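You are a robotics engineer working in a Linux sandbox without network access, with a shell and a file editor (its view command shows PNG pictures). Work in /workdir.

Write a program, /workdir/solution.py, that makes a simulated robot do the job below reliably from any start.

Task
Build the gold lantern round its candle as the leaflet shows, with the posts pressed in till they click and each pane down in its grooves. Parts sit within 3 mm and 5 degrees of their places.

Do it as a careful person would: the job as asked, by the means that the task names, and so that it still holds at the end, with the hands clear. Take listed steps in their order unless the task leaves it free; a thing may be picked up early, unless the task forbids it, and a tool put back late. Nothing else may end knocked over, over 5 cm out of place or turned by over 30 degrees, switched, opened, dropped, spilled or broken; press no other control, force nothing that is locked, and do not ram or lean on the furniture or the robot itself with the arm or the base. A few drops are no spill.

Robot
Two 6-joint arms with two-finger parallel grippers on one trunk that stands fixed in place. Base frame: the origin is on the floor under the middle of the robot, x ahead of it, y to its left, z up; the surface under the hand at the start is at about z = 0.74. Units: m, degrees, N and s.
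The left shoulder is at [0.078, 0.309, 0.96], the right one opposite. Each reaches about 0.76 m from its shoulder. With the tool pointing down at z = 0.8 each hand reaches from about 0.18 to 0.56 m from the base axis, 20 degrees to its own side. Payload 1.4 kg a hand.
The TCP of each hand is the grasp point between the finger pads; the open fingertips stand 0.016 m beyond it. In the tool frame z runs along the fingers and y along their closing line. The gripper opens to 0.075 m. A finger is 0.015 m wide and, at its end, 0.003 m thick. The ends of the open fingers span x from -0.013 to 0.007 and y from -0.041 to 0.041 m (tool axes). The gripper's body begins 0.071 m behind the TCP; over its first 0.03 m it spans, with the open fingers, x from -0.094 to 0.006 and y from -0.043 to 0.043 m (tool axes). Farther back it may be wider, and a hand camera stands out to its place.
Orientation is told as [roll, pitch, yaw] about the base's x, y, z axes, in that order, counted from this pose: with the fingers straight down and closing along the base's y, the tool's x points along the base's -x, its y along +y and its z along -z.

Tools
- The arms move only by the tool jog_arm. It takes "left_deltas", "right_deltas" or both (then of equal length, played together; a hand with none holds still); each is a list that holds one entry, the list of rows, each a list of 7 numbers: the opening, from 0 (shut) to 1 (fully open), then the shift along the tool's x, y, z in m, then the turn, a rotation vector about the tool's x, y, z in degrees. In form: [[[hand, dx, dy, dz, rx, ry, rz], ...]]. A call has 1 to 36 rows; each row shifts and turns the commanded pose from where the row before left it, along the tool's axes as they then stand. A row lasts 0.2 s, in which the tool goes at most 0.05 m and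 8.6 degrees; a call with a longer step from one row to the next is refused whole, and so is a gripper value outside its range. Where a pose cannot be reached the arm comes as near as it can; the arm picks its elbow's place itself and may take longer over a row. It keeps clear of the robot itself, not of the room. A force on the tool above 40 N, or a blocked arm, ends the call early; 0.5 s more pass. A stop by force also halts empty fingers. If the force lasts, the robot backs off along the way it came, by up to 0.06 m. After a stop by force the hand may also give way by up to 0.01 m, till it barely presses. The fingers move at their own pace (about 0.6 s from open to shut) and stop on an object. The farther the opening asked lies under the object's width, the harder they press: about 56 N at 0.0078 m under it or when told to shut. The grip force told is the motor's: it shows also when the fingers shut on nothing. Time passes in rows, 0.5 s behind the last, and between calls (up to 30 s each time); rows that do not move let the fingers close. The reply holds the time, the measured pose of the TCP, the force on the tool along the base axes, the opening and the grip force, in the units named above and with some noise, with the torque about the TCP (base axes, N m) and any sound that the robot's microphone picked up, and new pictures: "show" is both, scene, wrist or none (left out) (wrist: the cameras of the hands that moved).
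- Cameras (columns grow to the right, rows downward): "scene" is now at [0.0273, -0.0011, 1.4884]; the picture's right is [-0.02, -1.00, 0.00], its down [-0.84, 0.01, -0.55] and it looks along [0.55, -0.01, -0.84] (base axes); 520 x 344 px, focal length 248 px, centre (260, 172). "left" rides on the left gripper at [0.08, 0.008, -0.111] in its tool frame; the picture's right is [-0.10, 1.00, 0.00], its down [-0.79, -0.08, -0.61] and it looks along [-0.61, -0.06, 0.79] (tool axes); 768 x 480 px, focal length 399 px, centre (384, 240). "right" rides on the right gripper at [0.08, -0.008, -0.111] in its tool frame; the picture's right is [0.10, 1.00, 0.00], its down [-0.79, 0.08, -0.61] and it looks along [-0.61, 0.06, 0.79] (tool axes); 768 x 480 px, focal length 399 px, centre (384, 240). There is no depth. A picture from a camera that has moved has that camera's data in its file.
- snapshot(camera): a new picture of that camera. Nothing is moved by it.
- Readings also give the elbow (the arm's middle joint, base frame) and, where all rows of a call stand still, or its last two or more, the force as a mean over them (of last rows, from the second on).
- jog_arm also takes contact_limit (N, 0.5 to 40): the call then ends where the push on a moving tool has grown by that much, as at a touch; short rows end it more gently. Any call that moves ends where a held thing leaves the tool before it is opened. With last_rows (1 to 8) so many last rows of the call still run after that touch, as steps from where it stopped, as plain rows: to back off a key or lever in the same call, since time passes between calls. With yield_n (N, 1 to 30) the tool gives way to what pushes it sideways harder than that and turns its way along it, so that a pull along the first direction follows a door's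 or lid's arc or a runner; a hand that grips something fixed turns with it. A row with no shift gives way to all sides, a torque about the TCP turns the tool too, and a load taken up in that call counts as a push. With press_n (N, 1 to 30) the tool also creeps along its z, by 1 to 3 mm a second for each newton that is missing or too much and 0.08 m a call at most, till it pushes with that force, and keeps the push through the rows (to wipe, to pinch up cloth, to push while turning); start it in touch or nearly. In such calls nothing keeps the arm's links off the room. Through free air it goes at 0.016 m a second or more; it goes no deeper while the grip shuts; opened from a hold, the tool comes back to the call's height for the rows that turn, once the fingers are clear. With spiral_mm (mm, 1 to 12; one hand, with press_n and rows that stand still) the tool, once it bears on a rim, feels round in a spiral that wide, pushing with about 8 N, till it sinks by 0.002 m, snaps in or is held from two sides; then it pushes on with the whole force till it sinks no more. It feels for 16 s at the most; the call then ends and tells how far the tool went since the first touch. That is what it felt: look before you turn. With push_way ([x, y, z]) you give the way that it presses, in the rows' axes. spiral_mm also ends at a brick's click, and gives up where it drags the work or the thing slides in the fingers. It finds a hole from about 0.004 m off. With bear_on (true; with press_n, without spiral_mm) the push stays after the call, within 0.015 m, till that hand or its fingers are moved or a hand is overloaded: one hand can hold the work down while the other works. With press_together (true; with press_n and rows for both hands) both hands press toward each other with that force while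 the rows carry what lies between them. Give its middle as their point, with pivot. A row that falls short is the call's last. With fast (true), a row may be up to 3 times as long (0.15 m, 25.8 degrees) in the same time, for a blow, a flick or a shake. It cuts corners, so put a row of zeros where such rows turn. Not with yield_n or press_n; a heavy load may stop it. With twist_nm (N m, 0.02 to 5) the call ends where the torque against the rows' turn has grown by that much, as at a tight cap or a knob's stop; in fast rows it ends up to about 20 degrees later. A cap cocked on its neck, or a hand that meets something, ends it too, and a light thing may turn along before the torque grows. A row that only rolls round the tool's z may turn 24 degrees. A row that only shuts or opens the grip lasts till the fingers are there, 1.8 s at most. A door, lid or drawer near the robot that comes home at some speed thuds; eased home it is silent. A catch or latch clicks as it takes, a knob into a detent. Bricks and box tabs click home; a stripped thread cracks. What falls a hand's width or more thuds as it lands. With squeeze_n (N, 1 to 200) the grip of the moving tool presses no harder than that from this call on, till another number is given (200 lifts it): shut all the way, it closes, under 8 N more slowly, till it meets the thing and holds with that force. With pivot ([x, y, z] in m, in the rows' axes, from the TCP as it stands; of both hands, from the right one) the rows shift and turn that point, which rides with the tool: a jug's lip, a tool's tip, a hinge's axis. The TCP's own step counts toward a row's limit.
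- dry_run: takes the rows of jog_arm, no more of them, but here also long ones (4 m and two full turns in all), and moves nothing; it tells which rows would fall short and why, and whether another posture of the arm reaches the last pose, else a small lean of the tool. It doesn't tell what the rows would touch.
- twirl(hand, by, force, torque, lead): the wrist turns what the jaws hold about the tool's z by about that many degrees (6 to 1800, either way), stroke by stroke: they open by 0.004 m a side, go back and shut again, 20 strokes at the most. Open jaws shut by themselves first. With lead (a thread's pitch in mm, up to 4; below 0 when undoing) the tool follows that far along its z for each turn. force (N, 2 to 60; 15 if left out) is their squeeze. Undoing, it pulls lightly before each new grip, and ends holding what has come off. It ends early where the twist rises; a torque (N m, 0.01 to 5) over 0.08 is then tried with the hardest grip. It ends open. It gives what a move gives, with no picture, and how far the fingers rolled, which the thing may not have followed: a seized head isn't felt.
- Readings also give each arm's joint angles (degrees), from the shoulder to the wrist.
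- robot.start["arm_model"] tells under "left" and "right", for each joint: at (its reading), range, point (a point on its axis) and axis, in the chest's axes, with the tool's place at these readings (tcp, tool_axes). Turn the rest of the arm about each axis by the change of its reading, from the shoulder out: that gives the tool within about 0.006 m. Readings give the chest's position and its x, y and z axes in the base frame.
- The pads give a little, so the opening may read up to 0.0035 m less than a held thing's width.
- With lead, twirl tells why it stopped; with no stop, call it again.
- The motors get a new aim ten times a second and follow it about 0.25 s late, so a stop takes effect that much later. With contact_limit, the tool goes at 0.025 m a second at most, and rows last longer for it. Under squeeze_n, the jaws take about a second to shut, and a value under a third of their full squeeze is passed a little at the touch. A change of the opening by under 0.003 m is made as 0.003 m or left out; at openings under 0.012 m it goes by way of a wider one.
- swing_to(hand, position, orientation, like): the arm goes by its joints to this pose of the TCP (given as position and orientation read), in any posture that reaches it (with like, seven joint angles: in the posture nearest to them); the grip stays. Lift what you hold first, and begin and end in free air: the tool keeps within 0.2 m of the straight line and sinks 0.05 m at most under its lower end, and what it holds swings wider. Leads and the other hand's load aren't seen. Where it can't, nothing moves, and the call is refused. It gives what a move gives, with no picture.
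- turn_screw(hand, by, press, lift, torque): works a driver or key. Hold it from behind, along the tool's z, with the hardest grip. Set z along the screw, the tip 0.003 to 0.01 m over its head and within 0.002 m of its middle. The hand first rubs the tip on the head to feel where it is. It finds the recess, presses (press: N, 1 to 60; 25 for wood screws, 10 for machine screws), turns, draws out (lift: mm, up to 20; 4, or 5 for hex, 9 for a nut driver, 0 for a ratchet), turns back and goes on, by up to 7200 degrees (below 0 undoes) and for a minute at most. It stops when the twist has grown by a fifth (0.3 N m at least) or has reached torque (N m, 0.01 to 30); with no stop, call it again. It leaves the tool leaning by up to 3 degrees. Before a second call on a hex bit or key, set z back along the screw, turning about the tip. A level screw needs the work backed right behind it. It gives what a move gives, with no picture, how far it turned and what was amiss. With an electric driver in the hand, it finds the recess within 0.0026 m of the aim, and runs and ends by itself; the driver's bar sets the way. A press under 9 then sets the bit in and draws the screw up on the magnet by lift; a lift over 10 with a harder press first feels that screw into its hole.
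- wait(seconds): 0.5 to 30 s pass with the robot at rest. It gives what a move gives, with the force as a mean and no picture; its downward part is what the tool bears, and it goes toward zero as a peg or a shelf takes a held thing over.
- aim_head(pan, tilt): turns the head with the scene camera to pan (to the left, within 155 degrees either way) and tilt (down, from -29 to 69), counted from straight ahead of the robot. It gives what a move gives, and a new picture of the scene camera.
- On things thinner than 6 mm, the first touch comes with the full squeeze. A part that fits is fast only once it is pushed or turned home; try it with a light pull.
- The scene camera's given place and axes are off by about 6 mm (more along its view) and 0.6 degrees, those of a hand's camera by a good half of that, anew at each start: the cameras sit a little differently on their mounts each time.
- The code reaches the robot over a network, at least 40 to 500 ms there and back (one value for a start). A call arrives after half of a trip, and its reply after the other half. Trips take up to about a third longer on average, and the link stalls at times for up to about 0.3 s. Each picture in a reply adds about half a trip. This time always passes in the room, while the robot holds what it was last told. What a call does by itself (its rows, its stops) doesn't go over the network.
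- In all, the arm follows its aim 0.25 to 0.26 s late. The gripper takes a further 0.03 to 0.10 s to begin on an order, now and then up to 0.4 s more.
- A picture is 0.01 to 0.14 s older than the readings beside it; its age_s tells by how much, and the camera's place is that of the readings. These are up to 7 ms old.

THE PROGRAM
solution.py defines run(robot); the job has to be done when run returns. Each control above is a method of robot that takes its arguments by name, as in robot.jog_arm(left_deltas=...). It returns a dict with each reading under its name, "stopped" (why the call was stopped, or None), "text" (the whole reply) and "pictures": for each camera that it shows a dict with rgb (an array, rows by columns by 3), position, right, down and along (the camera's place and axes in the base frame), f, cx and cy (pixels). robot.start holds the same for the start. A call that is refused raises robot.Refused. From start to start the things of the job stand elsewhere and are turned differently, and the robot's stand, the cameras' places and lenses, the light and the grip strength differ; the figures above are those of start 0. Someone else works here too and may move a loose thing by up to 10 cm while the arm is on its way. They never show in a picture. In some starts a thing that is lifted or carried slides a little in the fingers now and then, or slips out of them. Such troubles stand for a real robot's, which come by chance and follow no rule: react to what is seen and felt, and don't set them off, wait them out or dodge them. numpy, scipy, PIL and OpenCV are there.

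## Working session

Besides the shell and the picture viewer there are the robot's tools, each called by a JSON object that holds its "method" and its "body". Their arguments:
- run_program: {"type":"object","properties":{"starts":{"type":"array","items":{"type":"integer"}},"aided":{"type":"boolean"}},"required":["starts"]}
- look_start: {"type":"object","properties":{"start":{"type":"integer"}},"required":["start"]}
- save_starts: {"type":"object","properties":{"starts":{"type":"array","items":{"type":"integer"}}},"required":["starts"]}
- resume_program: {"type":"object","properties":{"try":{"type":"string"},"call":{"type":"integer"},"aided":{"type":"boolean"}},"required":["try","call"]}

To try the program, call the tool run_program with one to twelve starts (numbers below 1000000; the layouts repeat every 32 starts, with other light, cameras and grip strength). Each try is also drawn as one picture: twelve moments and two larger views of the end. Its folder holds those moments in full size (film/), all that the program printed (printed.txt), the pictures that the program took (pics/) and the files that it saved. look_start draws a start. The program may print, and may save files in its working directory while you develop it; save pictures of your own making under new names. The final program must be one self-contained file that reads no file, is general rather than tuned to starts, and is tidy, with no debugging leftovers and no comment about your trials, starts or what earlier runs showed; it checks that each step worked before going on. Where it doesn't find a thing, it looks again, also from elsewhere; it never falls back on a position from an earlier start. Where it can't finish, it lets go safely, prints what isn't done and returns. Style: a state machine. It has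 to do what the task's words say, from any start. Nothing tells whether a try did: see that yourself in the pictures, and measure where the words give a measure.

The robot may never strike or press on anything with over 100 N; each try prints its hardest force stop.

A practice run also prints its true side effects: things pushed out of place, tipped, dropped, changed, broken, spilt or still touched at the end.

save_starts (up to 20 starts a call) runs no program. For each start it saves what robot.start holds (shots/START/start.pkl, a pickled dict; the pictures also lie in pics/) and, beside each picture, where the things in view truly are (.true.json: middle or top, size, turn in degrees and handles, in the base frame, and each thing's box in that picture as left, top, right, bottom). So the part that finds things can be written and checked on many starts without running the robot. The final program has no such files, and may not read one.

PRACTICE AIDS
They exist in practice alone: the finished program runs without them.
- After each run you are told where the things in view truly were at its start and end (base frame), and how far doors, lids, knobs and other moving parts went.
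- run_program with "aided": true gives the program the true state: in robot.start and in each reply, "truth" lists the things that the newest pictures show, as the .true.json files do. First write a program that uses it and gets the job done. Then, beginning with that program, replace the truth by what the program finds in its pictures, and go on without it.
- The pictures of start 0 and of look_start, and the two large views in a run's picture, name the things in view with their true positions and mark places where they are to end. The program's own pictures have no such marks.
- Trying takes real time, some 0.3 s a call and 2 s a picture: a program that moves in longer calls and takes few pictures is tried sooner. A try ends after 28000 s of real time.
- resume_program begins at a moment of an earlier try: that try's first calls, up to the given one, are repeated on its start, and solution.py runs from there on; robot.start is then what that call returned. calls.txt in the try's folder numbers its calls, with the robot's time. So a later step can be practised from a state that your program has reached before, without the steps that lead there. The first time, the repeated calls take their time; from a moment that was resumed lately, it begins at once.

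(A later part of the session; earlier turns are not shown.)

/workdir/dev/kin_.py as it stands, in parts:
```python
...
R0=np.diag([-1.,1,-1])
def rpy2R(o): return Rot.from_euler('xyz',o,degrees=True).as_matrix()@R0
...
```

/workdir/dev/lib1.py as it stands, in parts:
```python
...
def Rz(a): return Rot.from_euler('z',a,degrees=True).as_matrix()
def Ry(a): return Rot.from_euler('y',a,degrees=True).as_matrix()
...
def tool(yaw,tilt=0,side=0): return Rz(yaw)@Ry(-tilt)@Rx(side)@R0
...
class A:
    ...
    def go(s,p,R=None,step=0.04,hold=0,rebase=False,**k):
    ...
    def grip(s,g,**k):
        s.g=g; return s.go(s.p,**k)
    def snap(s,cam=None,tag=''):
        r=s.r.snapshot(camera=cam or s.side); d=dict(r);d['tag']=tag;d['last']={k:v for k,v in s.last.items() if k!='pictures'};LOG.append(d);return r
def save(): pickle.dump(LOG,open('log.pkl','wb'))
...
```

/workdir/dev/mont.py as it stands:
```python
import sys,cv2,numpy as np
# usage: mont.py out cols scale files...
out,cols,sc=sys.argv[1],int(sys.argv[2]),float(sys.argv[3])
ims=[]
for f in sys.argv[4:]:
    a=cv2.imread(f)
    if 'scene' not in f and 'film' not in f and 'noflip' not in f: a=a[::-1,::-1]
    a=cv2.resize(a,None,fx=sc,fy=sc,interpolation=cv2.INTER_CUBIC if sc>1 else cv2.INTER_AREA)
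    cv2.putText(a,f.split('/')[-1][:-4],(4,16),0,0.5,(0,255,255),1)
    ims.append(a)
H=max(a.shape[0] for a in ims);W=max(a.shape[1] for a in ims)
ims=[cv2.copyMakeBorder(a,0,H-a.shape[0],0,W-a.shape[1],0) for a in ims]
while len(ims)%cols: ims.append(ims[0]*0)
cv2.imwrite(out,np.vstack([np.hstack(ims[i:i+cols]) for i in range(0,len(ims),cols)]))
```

{"method": "run_program", "body": {"starts": [6], "aided": true}}

```text
start 6: the program ran to its end; ended at 75 s after 66 calls; force stops 0; side effects: none; picture: runs/005_start6/film.png
truly, at the start (base frame, m): lantern base middle [0.363, -0.038, 0.754], turned -152.0 degrees; lantern candle middle [0.444, -0.173, 0.78], turned 25.0 degrees; lantern roof middle [0.279, 0.23, 0.776], turned -21.0 degrees; trellis pane middle [0.381, -0.325, 0.804], turned -74.0 degrees; trellis pane middle [0.429, -0.312, 0.804], turned -74.0 degrees; trellis pane middle [0.477, -0.298, 0.804], turned -74.0 degrees; trellis pane middle [0.525, -0.285, 0.804], turned -74.0 degrees; lantern post middle [0.501, 0.422, 0.813], turned -98.0 degrees; lantern post middle [0.492, 0.363, 0.813], turned -98.0 degrees; lantern post middle [0.484, 0.303, 0.813], turned -98.0 degrees; lantern post middle [0.475, 0.244, 0.813], turned -98.0 degrees; slotted block middle [0.453, -0.305, 0.753], turned -74.0 degrees; post block middle [0.488, 0.333, 0.75], turned -98.0 degrees
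truly, at the end (base frame, m): lantern base middle [0.363, -0.038, 0.754], turned -152.0 degrees; lantern candle middle [0.444, -0.173, 0.78], turned 25.0 degrees; lantern roof middle [0.279, 0.23, 0.776], turned -21.0 degrees; trellis pane middle [0.381, -0.325, 0.804], turned -74.0 degrees; trellis pane middle [0.429, -0.312, 0.804], turned -74.0 degrees; trellis pane middle [0.477, -0.298, 0.804], turned -74.0 degrees; trellis pane middle [0.525, -0.285, 0.804], turned -74.0 degrees; lantern post middle [0.475, 0.244, 0.813], turned -98.0 degrees; slotted block middle [0.453, -0.305, 0.753], turned -74.0 degrees; lantern leaflet middle [0.732, -0.02, 0.873], turned -90.0 degrees; large crystal ball middle [0.46, -0.575, 0.757], turned -90.0 degrees; crystal drop middle [0.54, -0.605, 0.776], turned -90.0 degrees

r cmd [ 0.298 -0.075  0.95 ] err [-0.6 -0.6  0.5] [0.2 0.  0. ] F [-0.9, 0.0, -0.2] op 0.075 0.2 None t 32.0 
r cmd [ 0.298 -0.074  0.95 ] err [-0.4 -1.1  0.7] [0.2 0.  0. ] F [-0.1, -0.5, 0.7] op 0.075 0.1 None t 33.0 
r cmd [ 0.298 -0.074  0.95 ] err [-0.6 -1.1  0.3] [0.2 0.1 0. ] F [-0.4, -0.8, 0.0] op 0.075 0.0 None t 35.9 
r cmd [ 0.298 -0.074  0.95 ] err [-0.6 -1.   0.3] [0.2 0.1 0. ] F [0.2, -0.8, -0.1] op 0.075 0.1 None t 38.9 
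r cmd [ 0.363 -0.038  0.9  ] err [-1.  -0.3  0.5] [-0.  -0.3 -0. ] F [-0.7, -0.6, 0.2] op 0.075 0.0 None t 40.3 
UNREACHABLE [ 0.38598133 -0.01871637  0.86      ] [ 0. 10. 40.] [40.6768305  68.33933861 28.23285301 93.42712474 89.88247227  0.66654886]
r cmd [ 0.317  -0.0766  0.86  ] err [ 0.7  1.1 -0.7] [-0.1  0.2 -0.1] F [1.8, 1.1, 0.4] op 0.075 0.1 None t 42.0 
r cmd [ 0.317  -0.0766  0.82  ] err [0.7 0.9 0.9] [ 0.   0.1 -0.1] F [0.4, 0.7, 0.7] op 0.075 0.0 None t 43.5 
r cmd [ 0.363 -0.038  0.81 ] err [-1.1  0.   1.2] [ 0.1 -0.3 -0. ] F [-2.7, -2.4, -0.1] op 0.075 0.0 None t 45.3 
r cmd [ 0.363 -0.038  0.85 ] err [-1.2  0.2 -2.6] [-0.1  0.1  0.3] F [1.0, 1.2, -0.3] op 0.075 0.0 None t 47.4 
r cmd [ 0.363 -0.038  0.88 ] err [-0.2 -1.7 -2.3] [-0.4  0.3 -0. ] F [1.1, 0.9, -1.7] op 0.075 0.0 None t 51.0 
r cmd [ 0.363 -0.038  0.9  ] err [-0.4  0.3 -0.1] [0.1 0.  0. ] F [-0.1, -0.4, -0.1] op 0.075 0.1 None t 52.9 
r cmd [ 0.363 -0.038  0.97 ] err [-1.7  1.  -0.4] [-0.2  0.2  0.2] F [1.2, 0.0, -0.5] op 0.075 0.0 None t 56.2 
r cmd [ 0.28 -0.3   0.98] err [ 0.  -0.4  0.3] [-0.1 -0.5  0.1] F [-0.8, 0.6, -1.1] op 0.075 0.1 None t 58.8 
l cmd [0.3  0.1  0.97] err [-1.   1.4 -0.6] [ 0.2 -0.1 -0.1] F [-0.9, 0.9, -0.9] op 0.075 0.1 None t 61.5 
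UNREACHABLE [ 0.363 -0.038  0.9  ] [  0.   0. -40.] [47.40917304 60.90762632 30.97051554 88.12185814 90.          7.40917304]
l cmd [3.17e-01 6.00e-04 8.60e-01] err [0.8 0.  2.2] [-0.1 -0.2 -0.3] F [-0.1, 1.3, 0.0] op 0.075 0.1 None t 63.1 
l cmd [3.17e-01 6.00e-04 8.20e-01] err [ 0.9 -0.6 -1.1] [-0.1 -0.1 -0.1] F [1.4, -1.4, -0.3] op 0.075 0.1 None t 64.6 
l cmd [ 0.363 -0.038  0.81 ] err [-2.2  0.6  1.2] [ 0.2 -0.3 -0. ] F [-1.6, 3.2, 0.2] op 0.075 0.0 None t 66.4 
l cmd [ 0.363 -0.038  0.85 ] err [-1.2  0.4 -4. ] [ 0.2  0.1 -0.4] F [-1.2, 0.8, 0.0] op 0.075 0.0 None t 68.5 
l cmd [ 0.363 -0.038  0.88 ] err [ 1.1  1.7 -0.8] [0.1 0.1 0.3] F [2.5, -3.0, 0.3] op 0.075 0.1 None t 72.3 
l cmd [ 0.363 -0.038  0.97 ] err [-0.5  0.9 -3.1] [ 0.3  0.2 -0.3] F [0.1, 1.1, -1.2] op 0.075 0.0 None t 74.8
```

```bash
cd /workdir; D=$(ls -d runs/*start6 | tail -1); cut -c1-420 $D/printed.txt; ls $D/pics | grep png | tr '\n' ' '
```

```text
[{'name': 'lantern base', 'centre': [0.363, -0.038, 0.754], 'size': [0.136, 0.136, 0.029], 'yaw': -152.0, 'tilt': 0, 'foot_top_z': [0.74, 0.769]}, {'name': 'lantern candle', 'centre': [0.444, -0.173, 0.78], 'size': [0.04, 0.04, 0.08], 'yaw': 25.0, 'tilt': 0, 'foot_top_z': [0.74, 0.82]}]
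r cmd [ 0.3  -0.08  0.95] err [ 0.8  0.4 -0.2] [-0.1  0.2 -0.2] F [0.4, -0.2, 1.0] op 0.075 0.0 None t 1.9 
dict_keys(['stopped', 'text', 'taken', 'truth', 'pictures'])
r cmd [ 0.301 -0.08   0.95 ] err [ 0.1  0.1 -0.4] [-0.1  0.3 -0.2] F [-1.1, -1.2, -0.4] op 0.075 0.1 None t 3.2 
r cmd [ 0.302 -0.08   0.95 ] err [-0.4 -0.1 -0.4] [-0.1  0.3 -0.1] F [0.8, -0.1, 0.1] op 0.075 0.0 None t 4.2 
r cmd [ 0.303 -0.08   0.95 ] err [-0.9 -0.3  0.3] [ 0.   0.1 -0.1] F [-0.2, 0.3, -0.1] op 0.075 0.0 None t 5.1 
r cmd [ 0.304 -0.08   0.95 ] err [-0.7  0.4  0.4] [ 0.1  0.1 -0.1] F [-0.2, -0.1, -0.5] op 0.075 0.0 None t 6.1 
r cmd [ 0.305 -0.08   0.95 ] err [-0.4  0.2  0.5] [ 0.  -0.  -0.1] F [-0.8, 0.1, 0.5] op 0.075 0.0 None t 7.0 
r cmd [ 0.306 -0.08   0.95 ] err [0.  0.  0.7] [ 0.  -0.  -0.1] F [-1.8, -1.4, -1.3] op 0.075 0.0 None t 8.0 
r cmd [ 0.305 -0.08   0.95 ] err [0.5 0.5 0.8] [ 0.1 -0.1 -0. ] F [-0.6, -0.2, -0.1] op 0.075 0.0 None t 9.0 
r cmd [ 0.304 -0.08   0.95 ] err [1.4 0.7 0.9] [ 0.1 -0.1 -0. ] F [-0.9, -0.2, 0.0] op 0.075 0.1 None t 9.9 
r cmd [ 0.303 -0.08   0.95 ] err [ 1.3  0.3 -0.6] [-0.1  0.1  0. ] F [0.6, 0.4, -0.6] op 0.075 0.0 None t 10.9 
r cmd [ 0.302 -0.08   0.95 ] err [ 1.3  0.  -0.6] [-0.1  0.2 -0. ] F [0.6, 0.6, 0.2] op 0.075 0.1 None t 11.9 
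r cmd [ 0.301 -0.08   0.95 ] err [ 1.7 -0.1 -0.5] [-0.1  0.2 -0. ] F [0.8, 0.2, 1.1] op 0.075 0.2 None t 12.8 
r cmd [ 0.3  -0.08  0.95] err [ 1.2 -0.3 -0.6] [-0.1  0.2  0. ] F [1.2, 0.1, -0.7] op 0.075 0.1 None t 13.8 
r cmd [ 0.299 -0.08   0.95 ] err [ 1.2 -0.4 -0.3] [-0.1  0.2  0. ] F [1.8, 0.0, -0.2] op 0.075 0.0 None t 14.8 
r cmd [ 0.298 -0.08   0.95 ] err [ 1.1 -0.6 -0.1] [-0.1  0.2  0. ] F [0.6, 0.1, 0.6] op 0.075 0.0 None t 15.7 
r cmd [ 0.298 -0.08   0.949] err [ 0.9 -0.1 -0.1] [-0.1  0.2  0. ] F [-0.2, -0.1, -0.4] op 0.075 0.0 None t 16.7 
r cmd [ 0.298 -0.08   0.948] err [ 0.5 -0.1  0. ] [-0.1  0.2  0. ] F [0.7, 0.5, 0.3] op 0.075 0.1 None t 17.6 
r cmd [ 0.298 -0.08   0.947] err [-0.2 -0.8 -0.6] [-0.1  0.3  0. ] F [-0.4, 0.1, -1.1] op 0.075 0.1 None t 18.6 
r cmd [ 0.298 -0.08   0.946] err [ 0.7 -0.8  0.3] [-0.1  0.2 -0.1] F [0.9, 1.2, 0.6] op 0.075 0.0 None t 19.5 
r cmd [ 0.298 -0.08   0.945] err [ 0.5 -0.3  0.7] [0.  0.1 0. ] F [0.0, 0.7, -0.2] op 0.075 0.2 None t 20.5 
r cmd [ 0.298 -0.08   0.944] err [-0.3 -0.7 -0.4] [-0.1  0.2  0. ] F [-0.3, -0.1, -0.3] op 0.075 0.0 None t 21.4 
r cmd [ 0.298 -0.08   0.945] err [-0.4 -0.5 -1.4] [-0.1  0.2  0. ] F [-1.6, -0.5, -1.6] op 0.075 0.0 None t 22.4 
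r cmd [ 0.298 -0.08   0.946] err [-0.5 -0.3 -1.5] [-0.1  0.2  0. ] F [0.2, -0.4, -0.1] op 0.075 0.0 None t 23.4 
r cmd [ 0.298 -0.08   0.947] err [-0.2 -0.6 -2. ] [-0.1  0.2  0. ] F [-0.3, -0.4, 0.1] op 0.075 0.1 None t 24.3 
r cmd [ 0.298 -0.08   0.948] err [ 0.1 -0.1 -1.2] [0.  0.1 0. ] F [0.0, -0.2, 0.1] op 0.075 0.0 None t 25.3 
r cmd [ 0.298 -0.08   0.949] err [ 0.1 -0.2 -1.2] [-0.1  0.2  0. ] F [0.0, -0.5, -0.9] op 0.075 0.1 None t 26.2 
r cmd [ 0.298 -0.08   0.95 ] err [-0.4 -0.3 -2.1] [-0.1  0.3  0. ] F [-1.0, -0.8, -0.3] op 0.075 0.0 None t 27.2 
r cmd [ 0.298 -0.079  0.95 ] err [-0.3 -1.4 -1.9] [-0.1  0.3  0. ] F [-0.1, -0.8, -1.1] op 0.075 0.1 None t 28.2 
r cmd [ 0.298 -0.078  0.95 ] err [ 0.  -1.1 -1.2] [0.  0.1 0. ] F [-0.5, -0.4, -0.4] op 0.075 0.0 None t 29.1 
r cmd [ 0.298 -0.077  0.95 ] err [ 0.3 -1.6 -0.8] [0.1 0.1 0. ] F [-0.1, -0.7, -0.3] op 0.075 0.1 None t 30.1 
r cmd [ 0.298 -0.076  0.95 ] err [-1.1 -1.   0.2] [0.2 0.  0. ] F [-0.6, -0.7, 0.0] op 0.075 0.1 None t 31.0 
r cmd [ 0.298 -0.075  0.95 ] err [-0.6 -0.6  0.5] [0.2 0.  0. ] F [-0.9, 0.0, -0.2] op 0.075 0.2 None t 32.0 
r cmd [ 0.298 -0.074  0.95 ] err [-0.4 -1.1  0.7] [0.2 0.  0. ] F [-0.1, -0.5, 0.7] op 0.075 0.1 None t 33.0 
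r cmd [ 0.298 -0.074  0.95 ] err [-0.6 -1.1  0.3] [0.2 0.1 0. ] F [-0.4, -0.8, 0.0] op 0.075 0.0 None t 35.9 
r cmd [ 0.298 -0.074  0.95 ] err [-0.6 -1.   0.3] [0.2 0.1 0. ] F [0.2, -0.8, -0.1] op 0.075 0.1 None t 38.9 
r cmd [ 0.363 -0.038  0.9  ] err [-1.  -0.3  0.5] [-0.  -0.3 -0. ] F [-0.7, -0.6, 0.2] op 0.075 0.0 None t 40.3 
UNREACHABLE [ 0.38598133 -0.01871637  0.86      ] [ 0. 10. 40.] [40.6768305  68.33933861 28.23285301 93.42712474 89.88247227  0.66654886]
r cmd [ 0.317  -0.0766  0.86  ] err [ 0.7  1.1 -0.7] [-0.1  0.2 -0.1] F [1.8, 1.1, 0.4] op 0.075 0.1 None t 42.0 
r cmd [ 0.317  -0.0766  0.82  ] err [0.7 0.9 0.9] [ 0.   0.1 -0.1] F [0.4, 0.7, 0.7] op 0.075 0.0 None t 43.5 
r cmd [ 0.363 -0.038  0.81 ] err [-1.1  0.   1.2] [ 0.1 -0.3 -0. ] F [-2.7, -2.4, -0.1] op 0.075 0.0 None t 45.3 
r cmd [ 0.363 -0.038  0.85 ] err [-1.2  0.2 -2.6] [-0.1  0.1  0.3] F [1.0, 1.2, -0.3] op 0.075 0.0 None t 47.4 
r cmd [ 0.363 -0.038  0.88 ] err [-0.2 -1.7 -2.3] [-0.4  0.3 -0. ] F [1.1, 0.9, -1.7] op 0.075 0.0 None t 51.0 
r cmd [ 0.363 -0.038  0.9  ] err [-0.4  0.3 -0.1] [0.1 0.  0. ] F [-0.1, -0.4, -0.1] op 0.075 0.1 None t 52.9 
r cmd [ 0.363 -0.038  0.97 ] err [-1.7  1.  -0.4] [-0.2  0.2  0.2] F [1.2, 0.0, -0.5] op 0.075 0.0 None t 56.2 
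r cmd [ 0.28 -0.3   0.98] err [ 0.  -0.4  0.3] [-0.1 -0.5  0.1] F [-0.8, 0.6, -1.1] op 0.075 0.1 None t 58.8 
l cmd [0.3  0.1  0.97] err [-1.   1.4 -0.6] [ 0.2 -0.1 -0.1] F [-0.9, 0.9, -0.9] op 0.075 0.1 None t 61.5 
UNREACHABLE [ 0.363 -0.038  0.9  ] [  0.   0. -40.] [47.40917304 60.90762632 30.97051554 88.12185814 90.          7.40917304]
l cmd [3.17e-01 6.00e-04 8.60e-01] err [0.8 0.  2.2] [-0.1 -0.2 -0.3] F [-0.1, 1.3, 0.0] op 0.075 0.1 None t 63.1 
l cmd [3.17e-01 6.00e-04 8.20e-01] err [ 0.9 -0.6 -1.1] [-0.1 -0.1 -0.1] F [1.4, -1.4, -0.3] op 0.075 0.1 None t 64.6 
l cmd [ 0.363 -0.038  0.81 ] err [-2.2  0.6  1.2] [ 0.2 -0.3 -0. ] F [-1.6, 3.2, 0.2] op 0.075 0.0 None t 66.4 
l cmd [ 0.363 -0.038  0.85 ] err [-1.2  0.4 -4. ] [ 0.2  0.1 -0.4] F [-1.2, 0.8, 0.0] op 0.075 0.0 None t 68.5 
l cmd [ 0.363 -0.038  0.88 ] err [ 1.1  1.7 -0.8] [0.1 0.1 0.3] F [2.5, -3.0, 0.3] op 0.075 0.1 None t 72.3 
l cmd [ 0.363 -0.038  0.97 ] err [-0.5  0.9 -3.1] [ 0.3  0.2 -0.3] F [0.1, 1.1, -1.2] op 0.075 0.0 None t 74.8 
000_left.png 000_right.png 000_scene.png 002_right.png 044_right.png 047_right.png 049_right.png 051_right.png 054_right.png 056_right.png 059_right.png 061_right.png 066_left.png 069_left.png 071_left.png 073_left.png 076_left.png 078_left.png 
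```

```bash
cd /workdir; P=runs/005_start6/pics; python3 dev/mont.py view/a.png 2 1 $P/044_right.png $P/047_right.png $P/049_right.png $P/051_right.png $P/056_right.png $P/071_left.png
```

```text
(no output)
```

View /workdir/view/a.png

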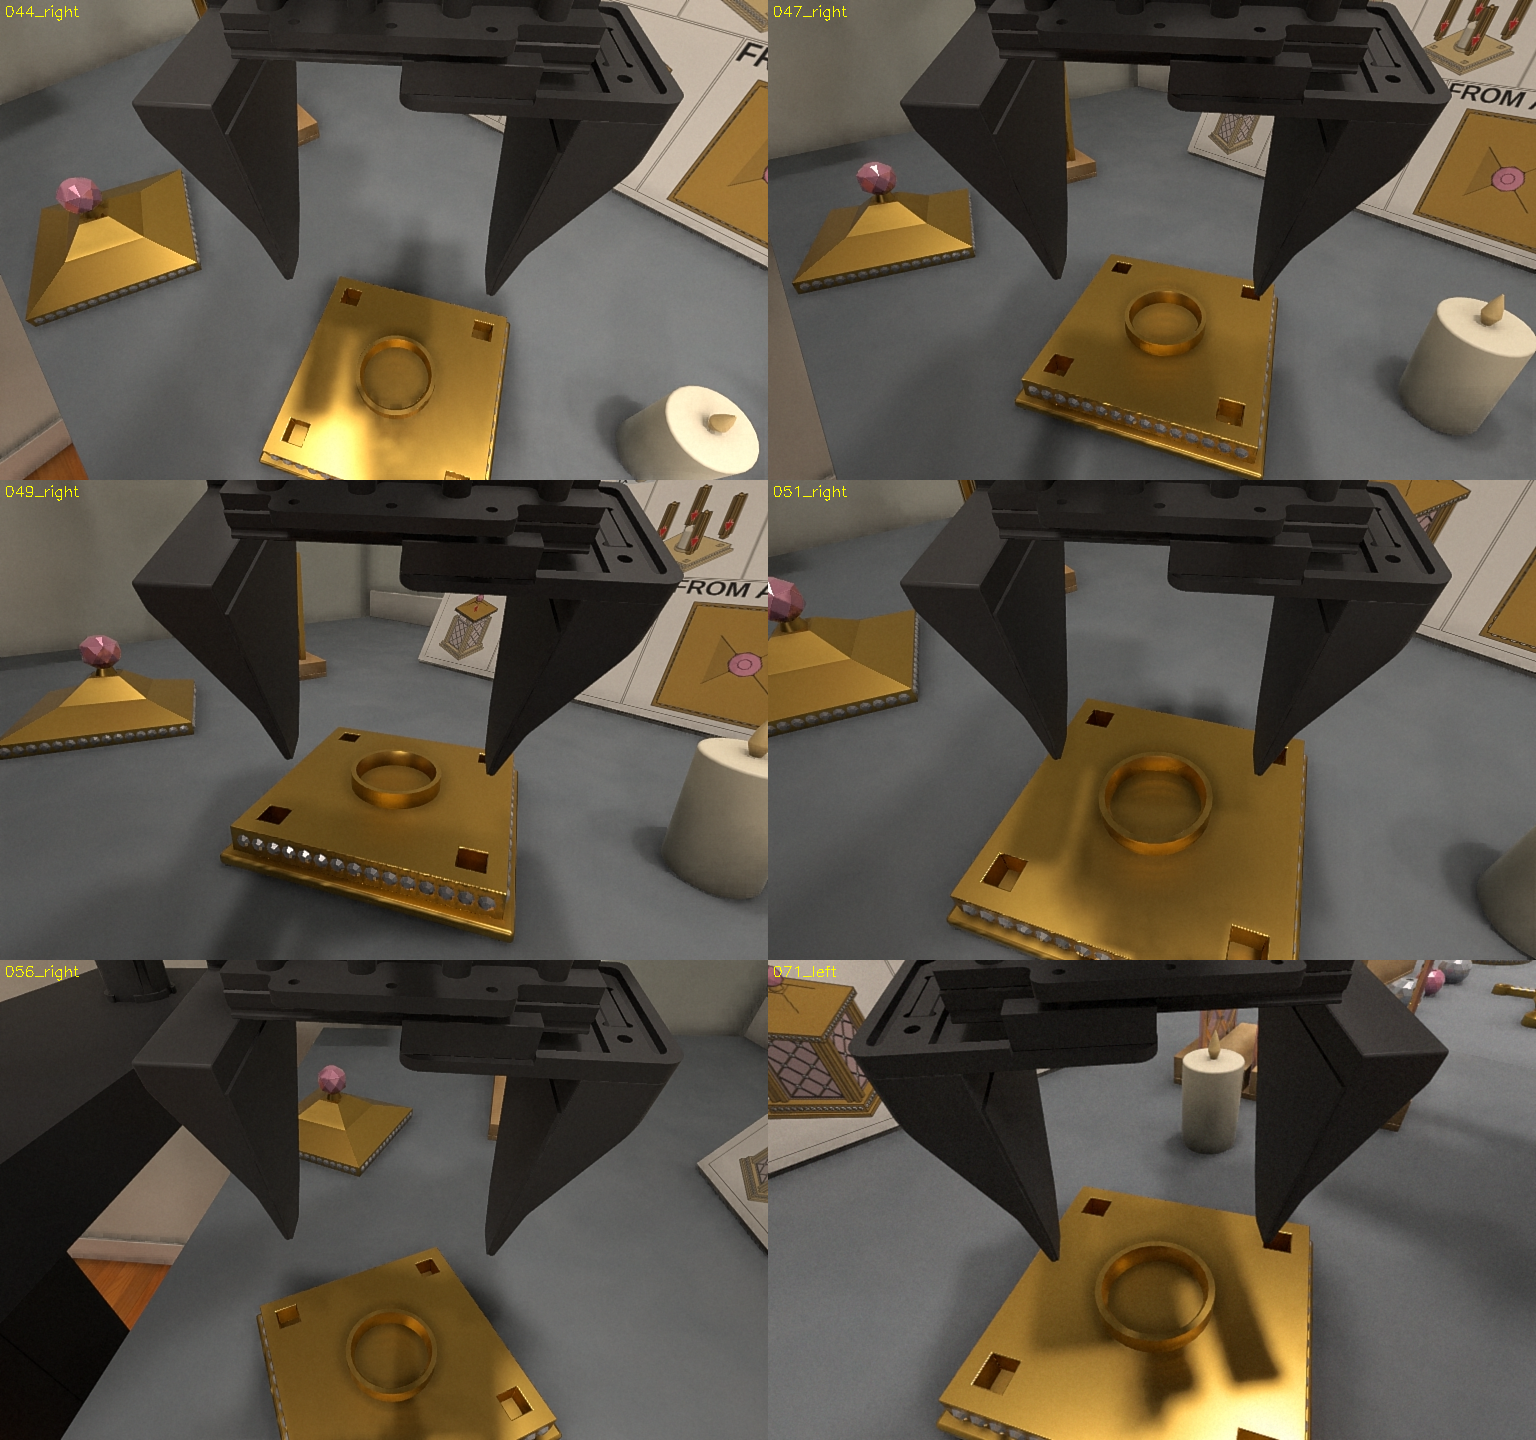

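```bash
cd /workdir; cat > dev/cams.py <<'E'
import pickle,numpy as np
from kin import *
np.set_printoptions(precision=1,suppress=True,linewidth=160)
for s in range(0,32,2):
    d=pickle.load(open(f'../shots/{s}/start.pkl','rb'))
    o=[]
    for side in('left','right'):
        p=np.array(d[side+'_position']);R=rpy2R(d[side+'_orientation']);c=d['pictures'][side]
        Rc=R.T@np.array([c['right'],c['down'],c['along']]).T
        o+=[1000*R.T@(c['position']-p),np.degrees(np.arcsin(Rc[:,2])),np.round(np.degrees(Rc[2,0]),1)]
    print(s,*o)
E
cd dev; python3 cams.py; cd ..
cat > dev/exp3.py <<'E'
def run(robot):
    L=A(robot,'left');R=A(robot,'right')
    # post
    p=np.array([0.492,0.363,0.85]);T=tool(-8,25)
    L.go(p+[-0.06,0,0.1],T);L.snap()
    L.go(p+[-0.05,0,0.03],T);L.snap()
    L.g=0.55
    L.go(p+[-0.03,0,0.02],T);L.snap()
    L.go(p,T);L.snap()
    L.grip(0);L.snap()
    L.go(p+[0,0,0.06],step=0.01);L.snap()
    L.go([0.42,0.2,0.97],tool(-20,25))
    L.go([0.36,0.08,0.95],tool(-40,25));L.snap()
    R.go([0.29,-0.07,0.95],tool(50,20));R.snap()
    R.go([0.32,-0.0,0.86],tool(60,40));R.snap()
    R.go([0.335,0.04,0.83],tool(60,45));R.snap()
    R.go([0.30,-0.1,0.9],tool(50,30))
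    L.go([0.40,0.10,0.93],tool(-40,25,-50));R.snap()
    R.go([0.33,-0.03,0.90],tool(50,30));R.snap()
    R.go([0.30,-0.15,0.97],tool(30,10))
    L.go([0.42,0.2,0.97],tool(-20,25))
    # pane
    p=np.array([0.381,-0.325,0.85]);T=tool(106,0,0)
    T=Rz(16)@Ry(-10)@Rz(90)@R0
    R.g=0.4
    R.go(p+[0,0,0.1],tool(106,0));R.snap()
    R.go(p+[0,0,0.04],tool(106,0));R.snap()
    R.go(p+[0,0,0.005],tool(106,0));R.snap()
    R.grip(0);R.snap()
    R.go(p+[0,0,0.1],step=0.01);R.snap()
    R.go([0.33,-0.1,0.97],tool(106,10));R.snap()
    L.go([0.36,0.12,0.95],tool(-80,25));L.snap()
    robot.snapshot(camera='scene')
    save()
E
cat dev/kin_.py dev/lib1.py dev/exp3.py > solution.py
```

```text
0 [  80.2    8.2 -110. ] [-37.5  -3.4  52.3] 0.0 [  81.3   -6.9 -110.6] [-37.5   3.4  52.3] 0.0
2 [  80.1    8.1 -109.9] [-37.6  -3.4  52.2] -0.0 [  82.    -7.7 -110.8] [-37.6   3.4  52.1] 0.0
4 [  80.2    7.9 -110.3] [-37.6  -3.5  52.2] -0.0 [  80.9   -6.9 -111.1] [-37.6   3.4  52.2] -0.1
6 [  80.7    8.1 -110.3] [-37.6  -3.3  52.2] -0.1 [  81.5   -8.3 -110.5] [-37.6   3.4  52.2] -0.0
8 [  80.6    7.7 -110.3] [-37.6  -3.5  52.2] 0.1 [  80.5   -8.7 -110.7] [-37.6   3.3  52.2] 0.1
10 [  80.7    7.2 -110.1] [-37.5  -3.4  52.3] -0.1 [  79.4   -8.6 -110.6] [-37.6   3.5  52.2] -0.1
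12 [  80.4    8.2 -110.1] [-37.5  -3.5  52.3] 0.1 [  81.7   -7.7 -110.9] [-37.6   3.4  52.2] 0.1
14 [  80.7    8.3 -109.9] [-37.5  -3.4  52.3] -0.0 [  81.3   -8.9 -110.8] [-37.5   3.5  52.3] -0.1
16 [  80.7    7.6 -109.8] [-37.6  -3.3  52.2] -0.1 [  79.    -8.6 -110.5] [-37.6   3.5  52.2] -0.1
18 [  80.6    8.  -110.3] [-37.6  -3.3  52.2] -0.1 [  81.7   -8.9 -110.9] [-37.6   3.5  52.2] -0.1
20 [  80.1    8.2 -110.3] [-37.5  -3.5  52.3] 0.1 [  81.4   -6.9 -110.6] [-37.5   3.3  52.3] 0.0
22 [  80.2    7.8 -110.5] [-37.5  -3.4  52.3] 0.0 [  79.7   -7.2 -110.7] [-37.5   3.4  52.3] 0.0
24 [  80.3    8.3 -110.3] [-37.6  -3.5  52.2] 0.1 [  81.3   -7.3 -110.6] [-37.6   3.4  52.2] 0.1
26 [  81.     8.3 -110.1] [-37.5  -3.5  52.3] 0.0 [  81.8   -8.7 -110.9] [-37.6   3.3  52.2] 0.1
28 [  80.4    8.1 -110.4] [-37.5  -3.3  52.3] -0.1 [  82.2   -7.9 -110.7] [-37.6   3.5  52.2] -0.1
30 [  80.8    8.  -110.1] [-37.5  -3.5  52.3] 0.1 [  81.2   -9.5 -110.8] [-37.5   3.4  52.3] 0.1
```

{"method": "run_program", "body": {"starts": [6], "aided": true}}

```text
start 6: the program ran to its end; ended at 47 s after 43 calls; force stops 0; side effects: lantern pane is still touched; picture: runs/006_start6/film.png
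truly, at the start (base frame, m): lantern base middle [0.363, -0.038, 0.754], turned -152.0 degrees; lantern candle middle [0.444, -0.173, 0.78], turned 25.0 degrees; lantern roof middle [0.279, 0.23, 0.776], turned -21.0 degrees; trellis pane middle [0.381, -0.325, 0.804], turned -74.0 degrees; trellis pane middle [0.429, -0.312, 0.804], turned -74.0 degrees; trellis pane middle [0.477, -0.298, 0.804], turned -74.0 degrees; trellis pane middle [0.525, -0.285, 0.804], turned -74.0 degrees; lantern post middle [0.501, 0.422, 0.813], turned -98.0 degrees; lantern post middle [0.492, 0.363, 0.813], turned -98.0 degrees; lantern post middle [0.484, 0.303, 0.813], turned -98.0 degrees; lantern post middle [0.475, 0.244, 0.813], turned -98.0 degrees; slotted block middle [0.453, -0.305, 0.753], turned -74.0 degrees; post block middle [0.488, 0.333, 0.75], turned -98.0 degrees
truly, at the end (base frame, m): lantern base middle [0.363, -0.038, 0.754], turned -152.0 degrees; lantern candle middle [0.444, -0.173, 0.78], turned 25.0 degrees; lantern roof middle [0.279, 0.23, 0.776], turned -21.0 degrees; trellis pane middle [0.325, -0.094, 0.918], turned -73.0 degrees; trellis pane middle [0.429, -0.312, 0.804], turned -74.0 degrees; trellis pane middle [0.477, -0.298, 0.804], turned -74.0 degrees; trellis pane middle [0.525, -0.285, 0.804], turned -74.0 degrees; lantern post middle [0.501, 0.422, 0.813], turned -98.0 degrees; lantern post middle [0.492, 0.363, 0.813], turned -95.0 degrees; lantern post middle [0.484, 0.304, 0.813], turned -98.0 degrees; lantern post middle [0.475, 0.244, 0.813], turned -98.0 degrees; post block middle [0.488, 0.333, 0.75], turned -98.0 degrees; slotted block middle [0.453, -0.305, 0.753], turned -74.0 degrees; lantern leaflet middle [0.732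, -0.02, 0.873], turned -90.0 degrees
 None t 3.4 
l cmd [0.462 0.363 0.87 ] err [-1.5  1.4  1. ] [ 0.2  0.2 -0.2] F [-1.0, 0.1, 0.0] op 0.0409 0.1 None t 5.3 
l cmd [0.492 0.363 0.85 ] err [-1.3  1.3 -0.1] [ 0.2  0.2 -0.1] F [-2.8, 0.3, 0.2] op 0.0409 0.1 None t 6.7 
l cmd [0.492 0.363 0.85 ] err [0.1 1.3 1.4] [ 0.1 -0.   0.1] F [0.3, -0.3, 1.4] op 0.0174 58.9 None t 8.2 
l cmd [0.492 0.363 0.91 ] err [-1.5  1.5 -2.8] [-0.1  0.2  0.2] F [-2.6, -0.8, 0.1] op 0.0 33.7 stopped in row 6 (left hand): the held thing left the tool; the commanded pose is now the measured one t 10.6 ['stopped in row 6 (left hand): the held thing left the tool; the commanded pose is now the measured one']
l cmd [0.42 0.2  0.97] err [-0.8  1.5 -4.5] [-0.2  0.7  0.2] F [1.0, 0.0, 0.2] op 0.0 33.7 None t 12.7 
l cmd [0.36 0.08 0.95] err [0.9 1.2 0. ] [-0.2  0.   0.1] F [-0.2, -1.0, -1.2] op 0.0 33.5 None t 14.5 
r cmd [ 0.29 -0.07  0.95] err [ 1.3 -0.6 -0.2] [-0.1 -0.1 -0.4] F [0.7, 0.6, 0.5] op 0.075 0.0 None t 17.0 
r cmd [ 0.32 -0.    0.86] err [ 2.1 -1.2  2.2] [ 0.2 -0.4 -0.4] F [-1.5, -1.3, 0.4] op 0.075 0.0 None t 18.7 
r cmd [0.335 0.04  0.83 ] err [-0.3 -1.8  1.6] [-0.2  0.2 -0. ] F [-1.2, -0.7, 0.8] op 0.075 0.1 None t 20.3 
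r cmd [ 0.3 -0.1  0.9] err [-0.1  1.1 -1.1] [-0.1 -0.1 -0. ] F [-0.2, 0.0, -1.2] op 0.075 0.1 None t 22.4 
l cmd [0.4  0.1  0.93] err [-1.8  1.2 -1.8] [0.4 0.2 0.2] F [-1.4, 0.2, 0.3] op 0.0 33.9 None t 24.7 
r cmd [ 0.33 -0.03  0.9 ] err [-0.1 -0.6  0.7] [ 0.2 -0.1  0.1] F [-2.0, -0.9, -0.8] op 0.075 0.1 None t 26.2 
r cmd [ 0.3  -0.15  0.97] err [-1.4  0.7 -1. ] [0.1 0.2 0.2] F [2.3, 0.3, -0.7] op 0.075 0.1 None t 28.1 
l cmd [0.42 0.2  0.97] err [ 0.5  1.3 -2.1] [ 0.1  0.4 -0.2] F [1.2, -0.2, 0.5] op 0.0 33.9 None t 30.5 
r cmd [ 0.381 -0.325  0.95 ] err [-0.5  1.2 -0.4] [ 0.3 -0.1 -0.1] F [1.1, 0.4, 0.7] op 0.0304 0.0 None t 33.3 
r cmd [ 0.381 -0.325  0.89 ] err [0.8 1.6 2.1] [ 0.4 -0.3 -0.1] F [0.6, 0.6, 1.4] op 0.0304 0.0 None t 34.8 
r cmd [ 0.381 -0.325  0.855] err [0.5 1.5 1.1] [ 0.3 -0.1 -0.1] F [-0.5, -0.2, -0.4] op 0.0304 0.0 None t 36.2 
r cmd [ 0.381 -0.325  0.855] err [-1.6  0.6  0.8] [-0.1  0.3 -0.3] F [0.7, -1.6, 1.2] op 0.0031 59.2 None t 37.7 
r cmd [ 0.381 -0.325  0.95 ] err [-1.6  0.2 -3.3] [-0.2  0.6 -0.2] F [-0.3, -0.7, -1.4] op 0.0031 58.8 None t 40.9 
r cmd [ 0.33 -0.1   0.97] err [-1.  -0.1 -0.4] [-0.1 -0.1  0.4] F [-0.3, -1.3, -1.0] op 0.0031 59.0 None t 43.2 
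l cmd [0.36 0.12 0.95] err [-0.3  2.  -1. ] [-0.   0.1  0.5] F [-2.3, 1.6, -2.3] op 0.0 33.7 None t 46.0
```

```bash
cd /workdir; D=runs/006_start6; ls $D/pics | grep png | tr '\n' ' '; P=$D/pics; python3 dev/mont.py view/a.png 2 1 $(ls $P/*left.png | sed -n '2,7p'); python3 dev/mont.py view/b.png 2 1 $(ls $P/*right.png | tail -6 | sed -n '1p;3,6p') $(ls $P/*left.png | tail -1)
```

```text
000_left.png 000_right.png 000_scene.png 002_left.png 004_left.png 007_left.png 009_left.png 011_left.png 014_left.png 017_left.png 020_right.png 022_right.png 024_right.png 028_right.png 030_right.png 036_right.png 038_right.png 040_right.png 042_right.png 045_right.png 047_right.png 050_left.png 051_scene.png 
```

View /workdir/view/a.png

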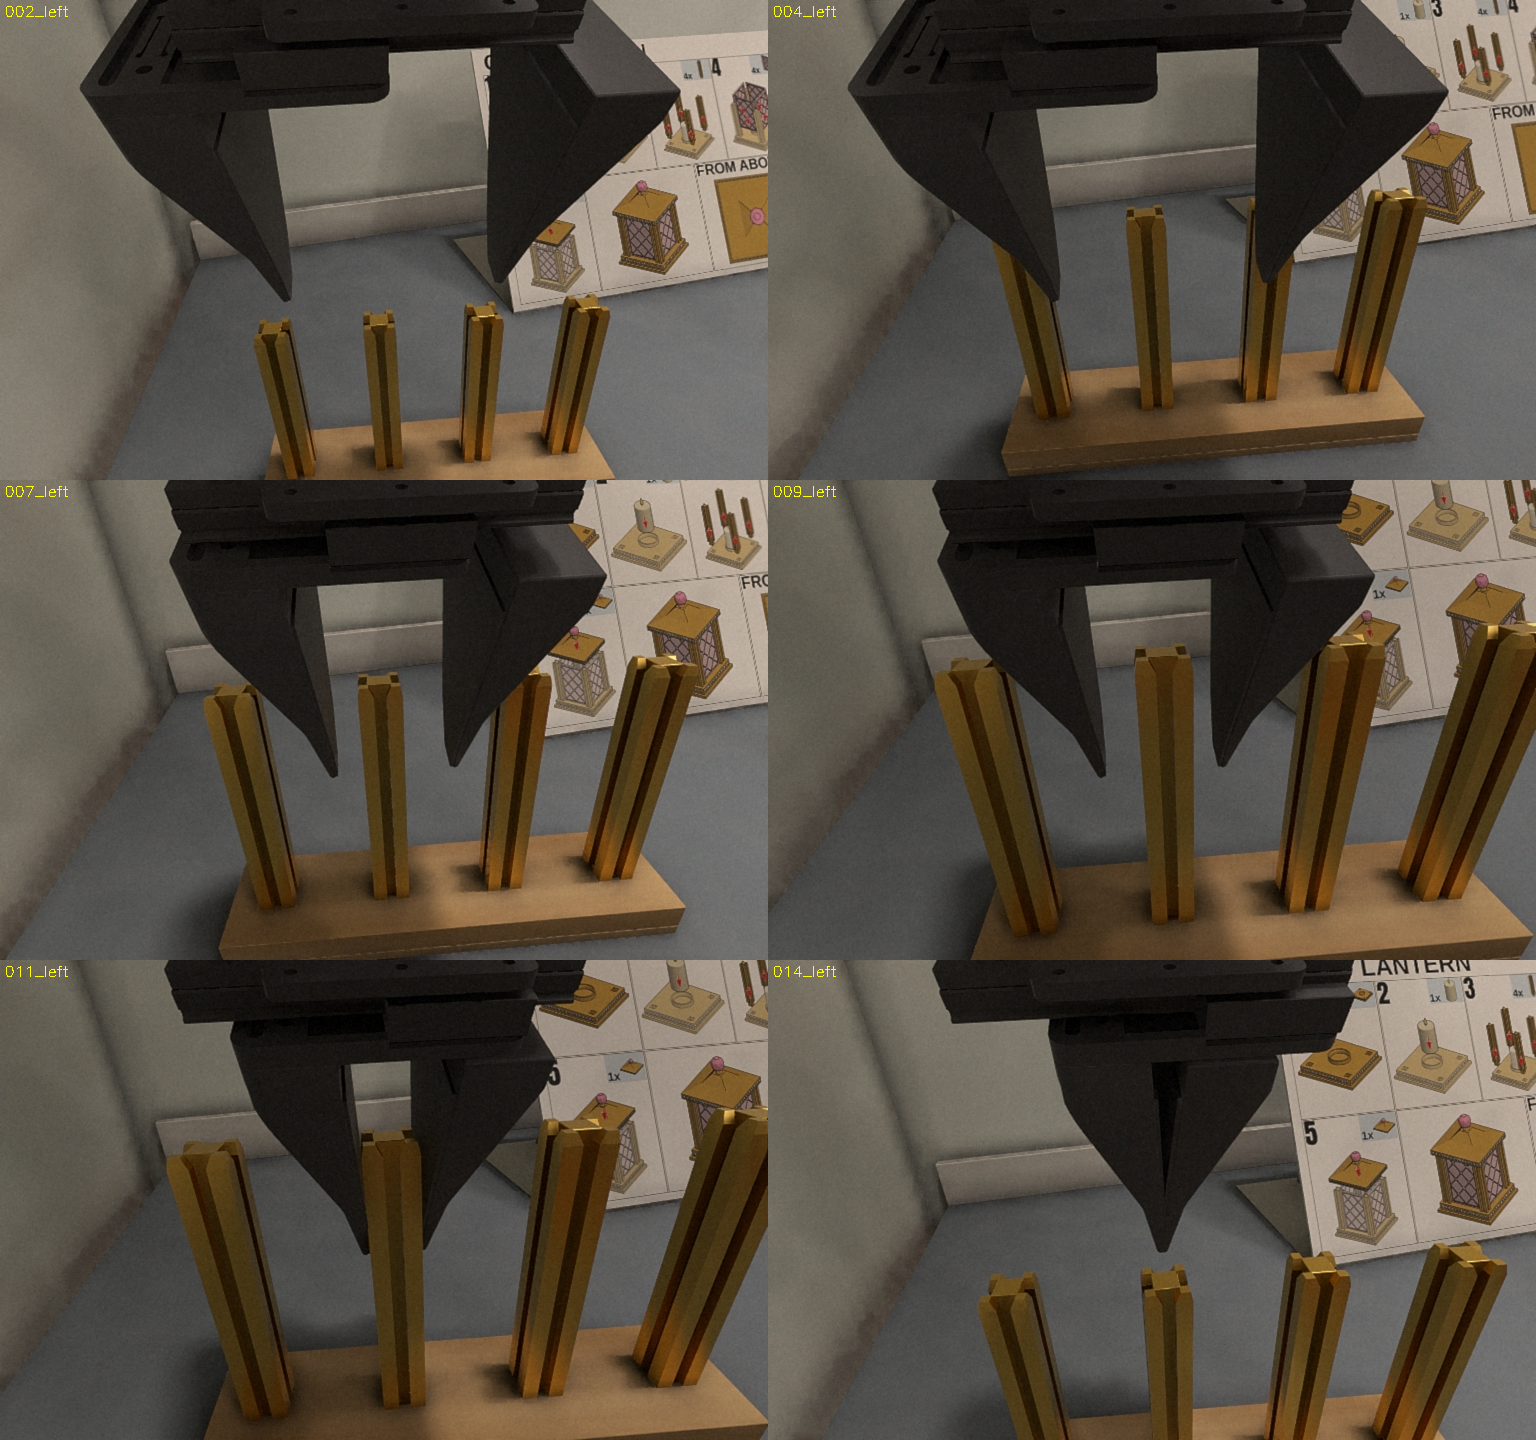

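View /workdir/view/b.png

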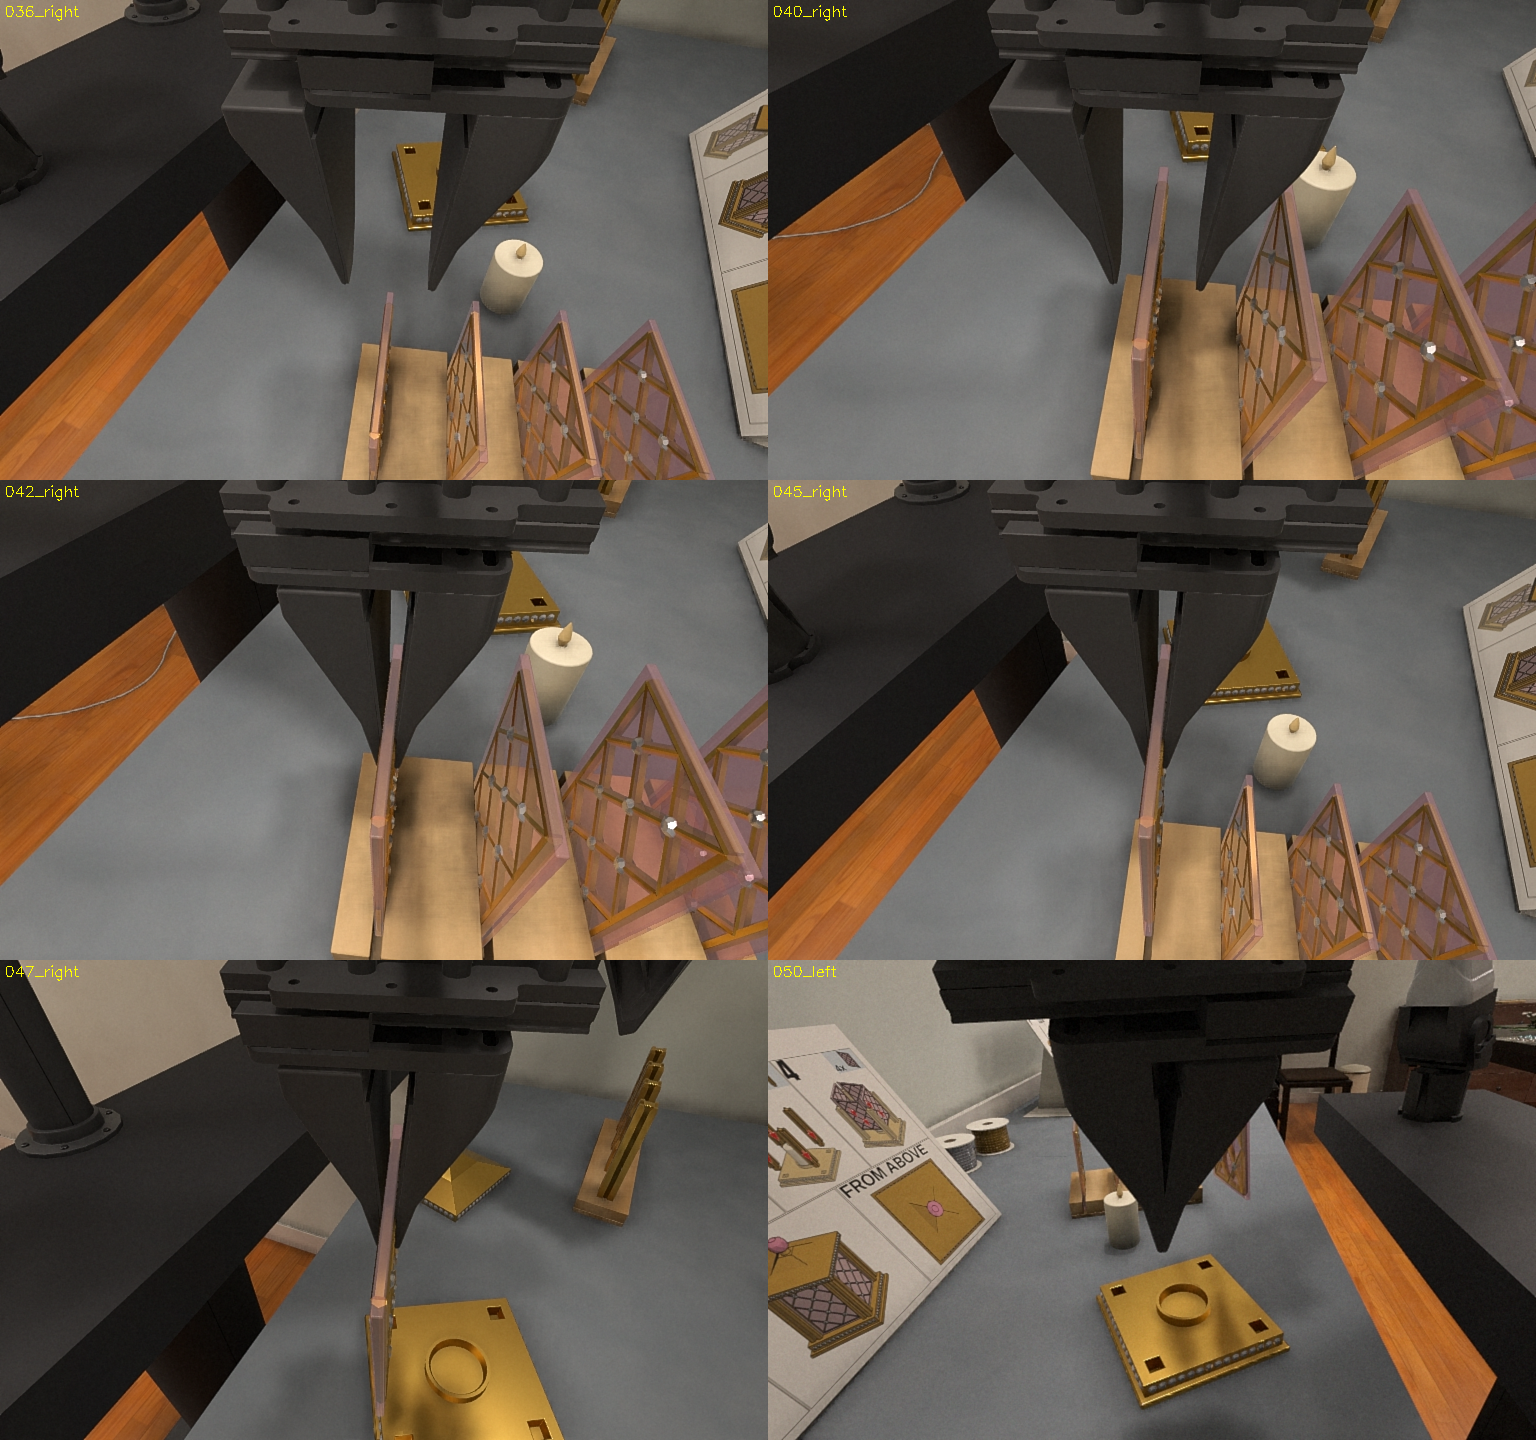

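```bash
cd /workdir; cat > dev/crop.py <<'E'
import sys,cv2,numpy as np
# crop.py out scale file x0 y0 x1 y1 [file x0 ...]  (coordinates in the upright picture)
out,sc=sys.argv[1],float(sys.argv[2]);a=sys.argv[3:];ims=[]
while a:
    f=a[0];x0,y0,x1,y1=map(int,a[1:5]);a=a[5:]
    im=cv2.imread(f)
    if 'scene' not in f and 'noflip' not in f: im=im[::-1,::-1]
    im=im[y0:y1,x0:x1]
    im=(255*(im/255.)**0.75).astype(np.uint8)
    ims.append(cv2.resize(im,None,fx=sc,fy=sc,interpolation=cv2.INTER_CUBIC))
H=max(i.shape[0] for i in ims)
cv2.imwrite(out,np.hstack([cv2.copyMakeBorder(i,0,H-i.shape[0],0,4,0) for i in ims]))
E
python3 dev/crop.py view/a.png 4 runs/005_start6/pics/051_right.png 170 200 560 480;  python3 dev/crop.py view/b.png 6 runs/006_start6/pics/014_left.png 470 270 768 420
```

```text
(no output)
```

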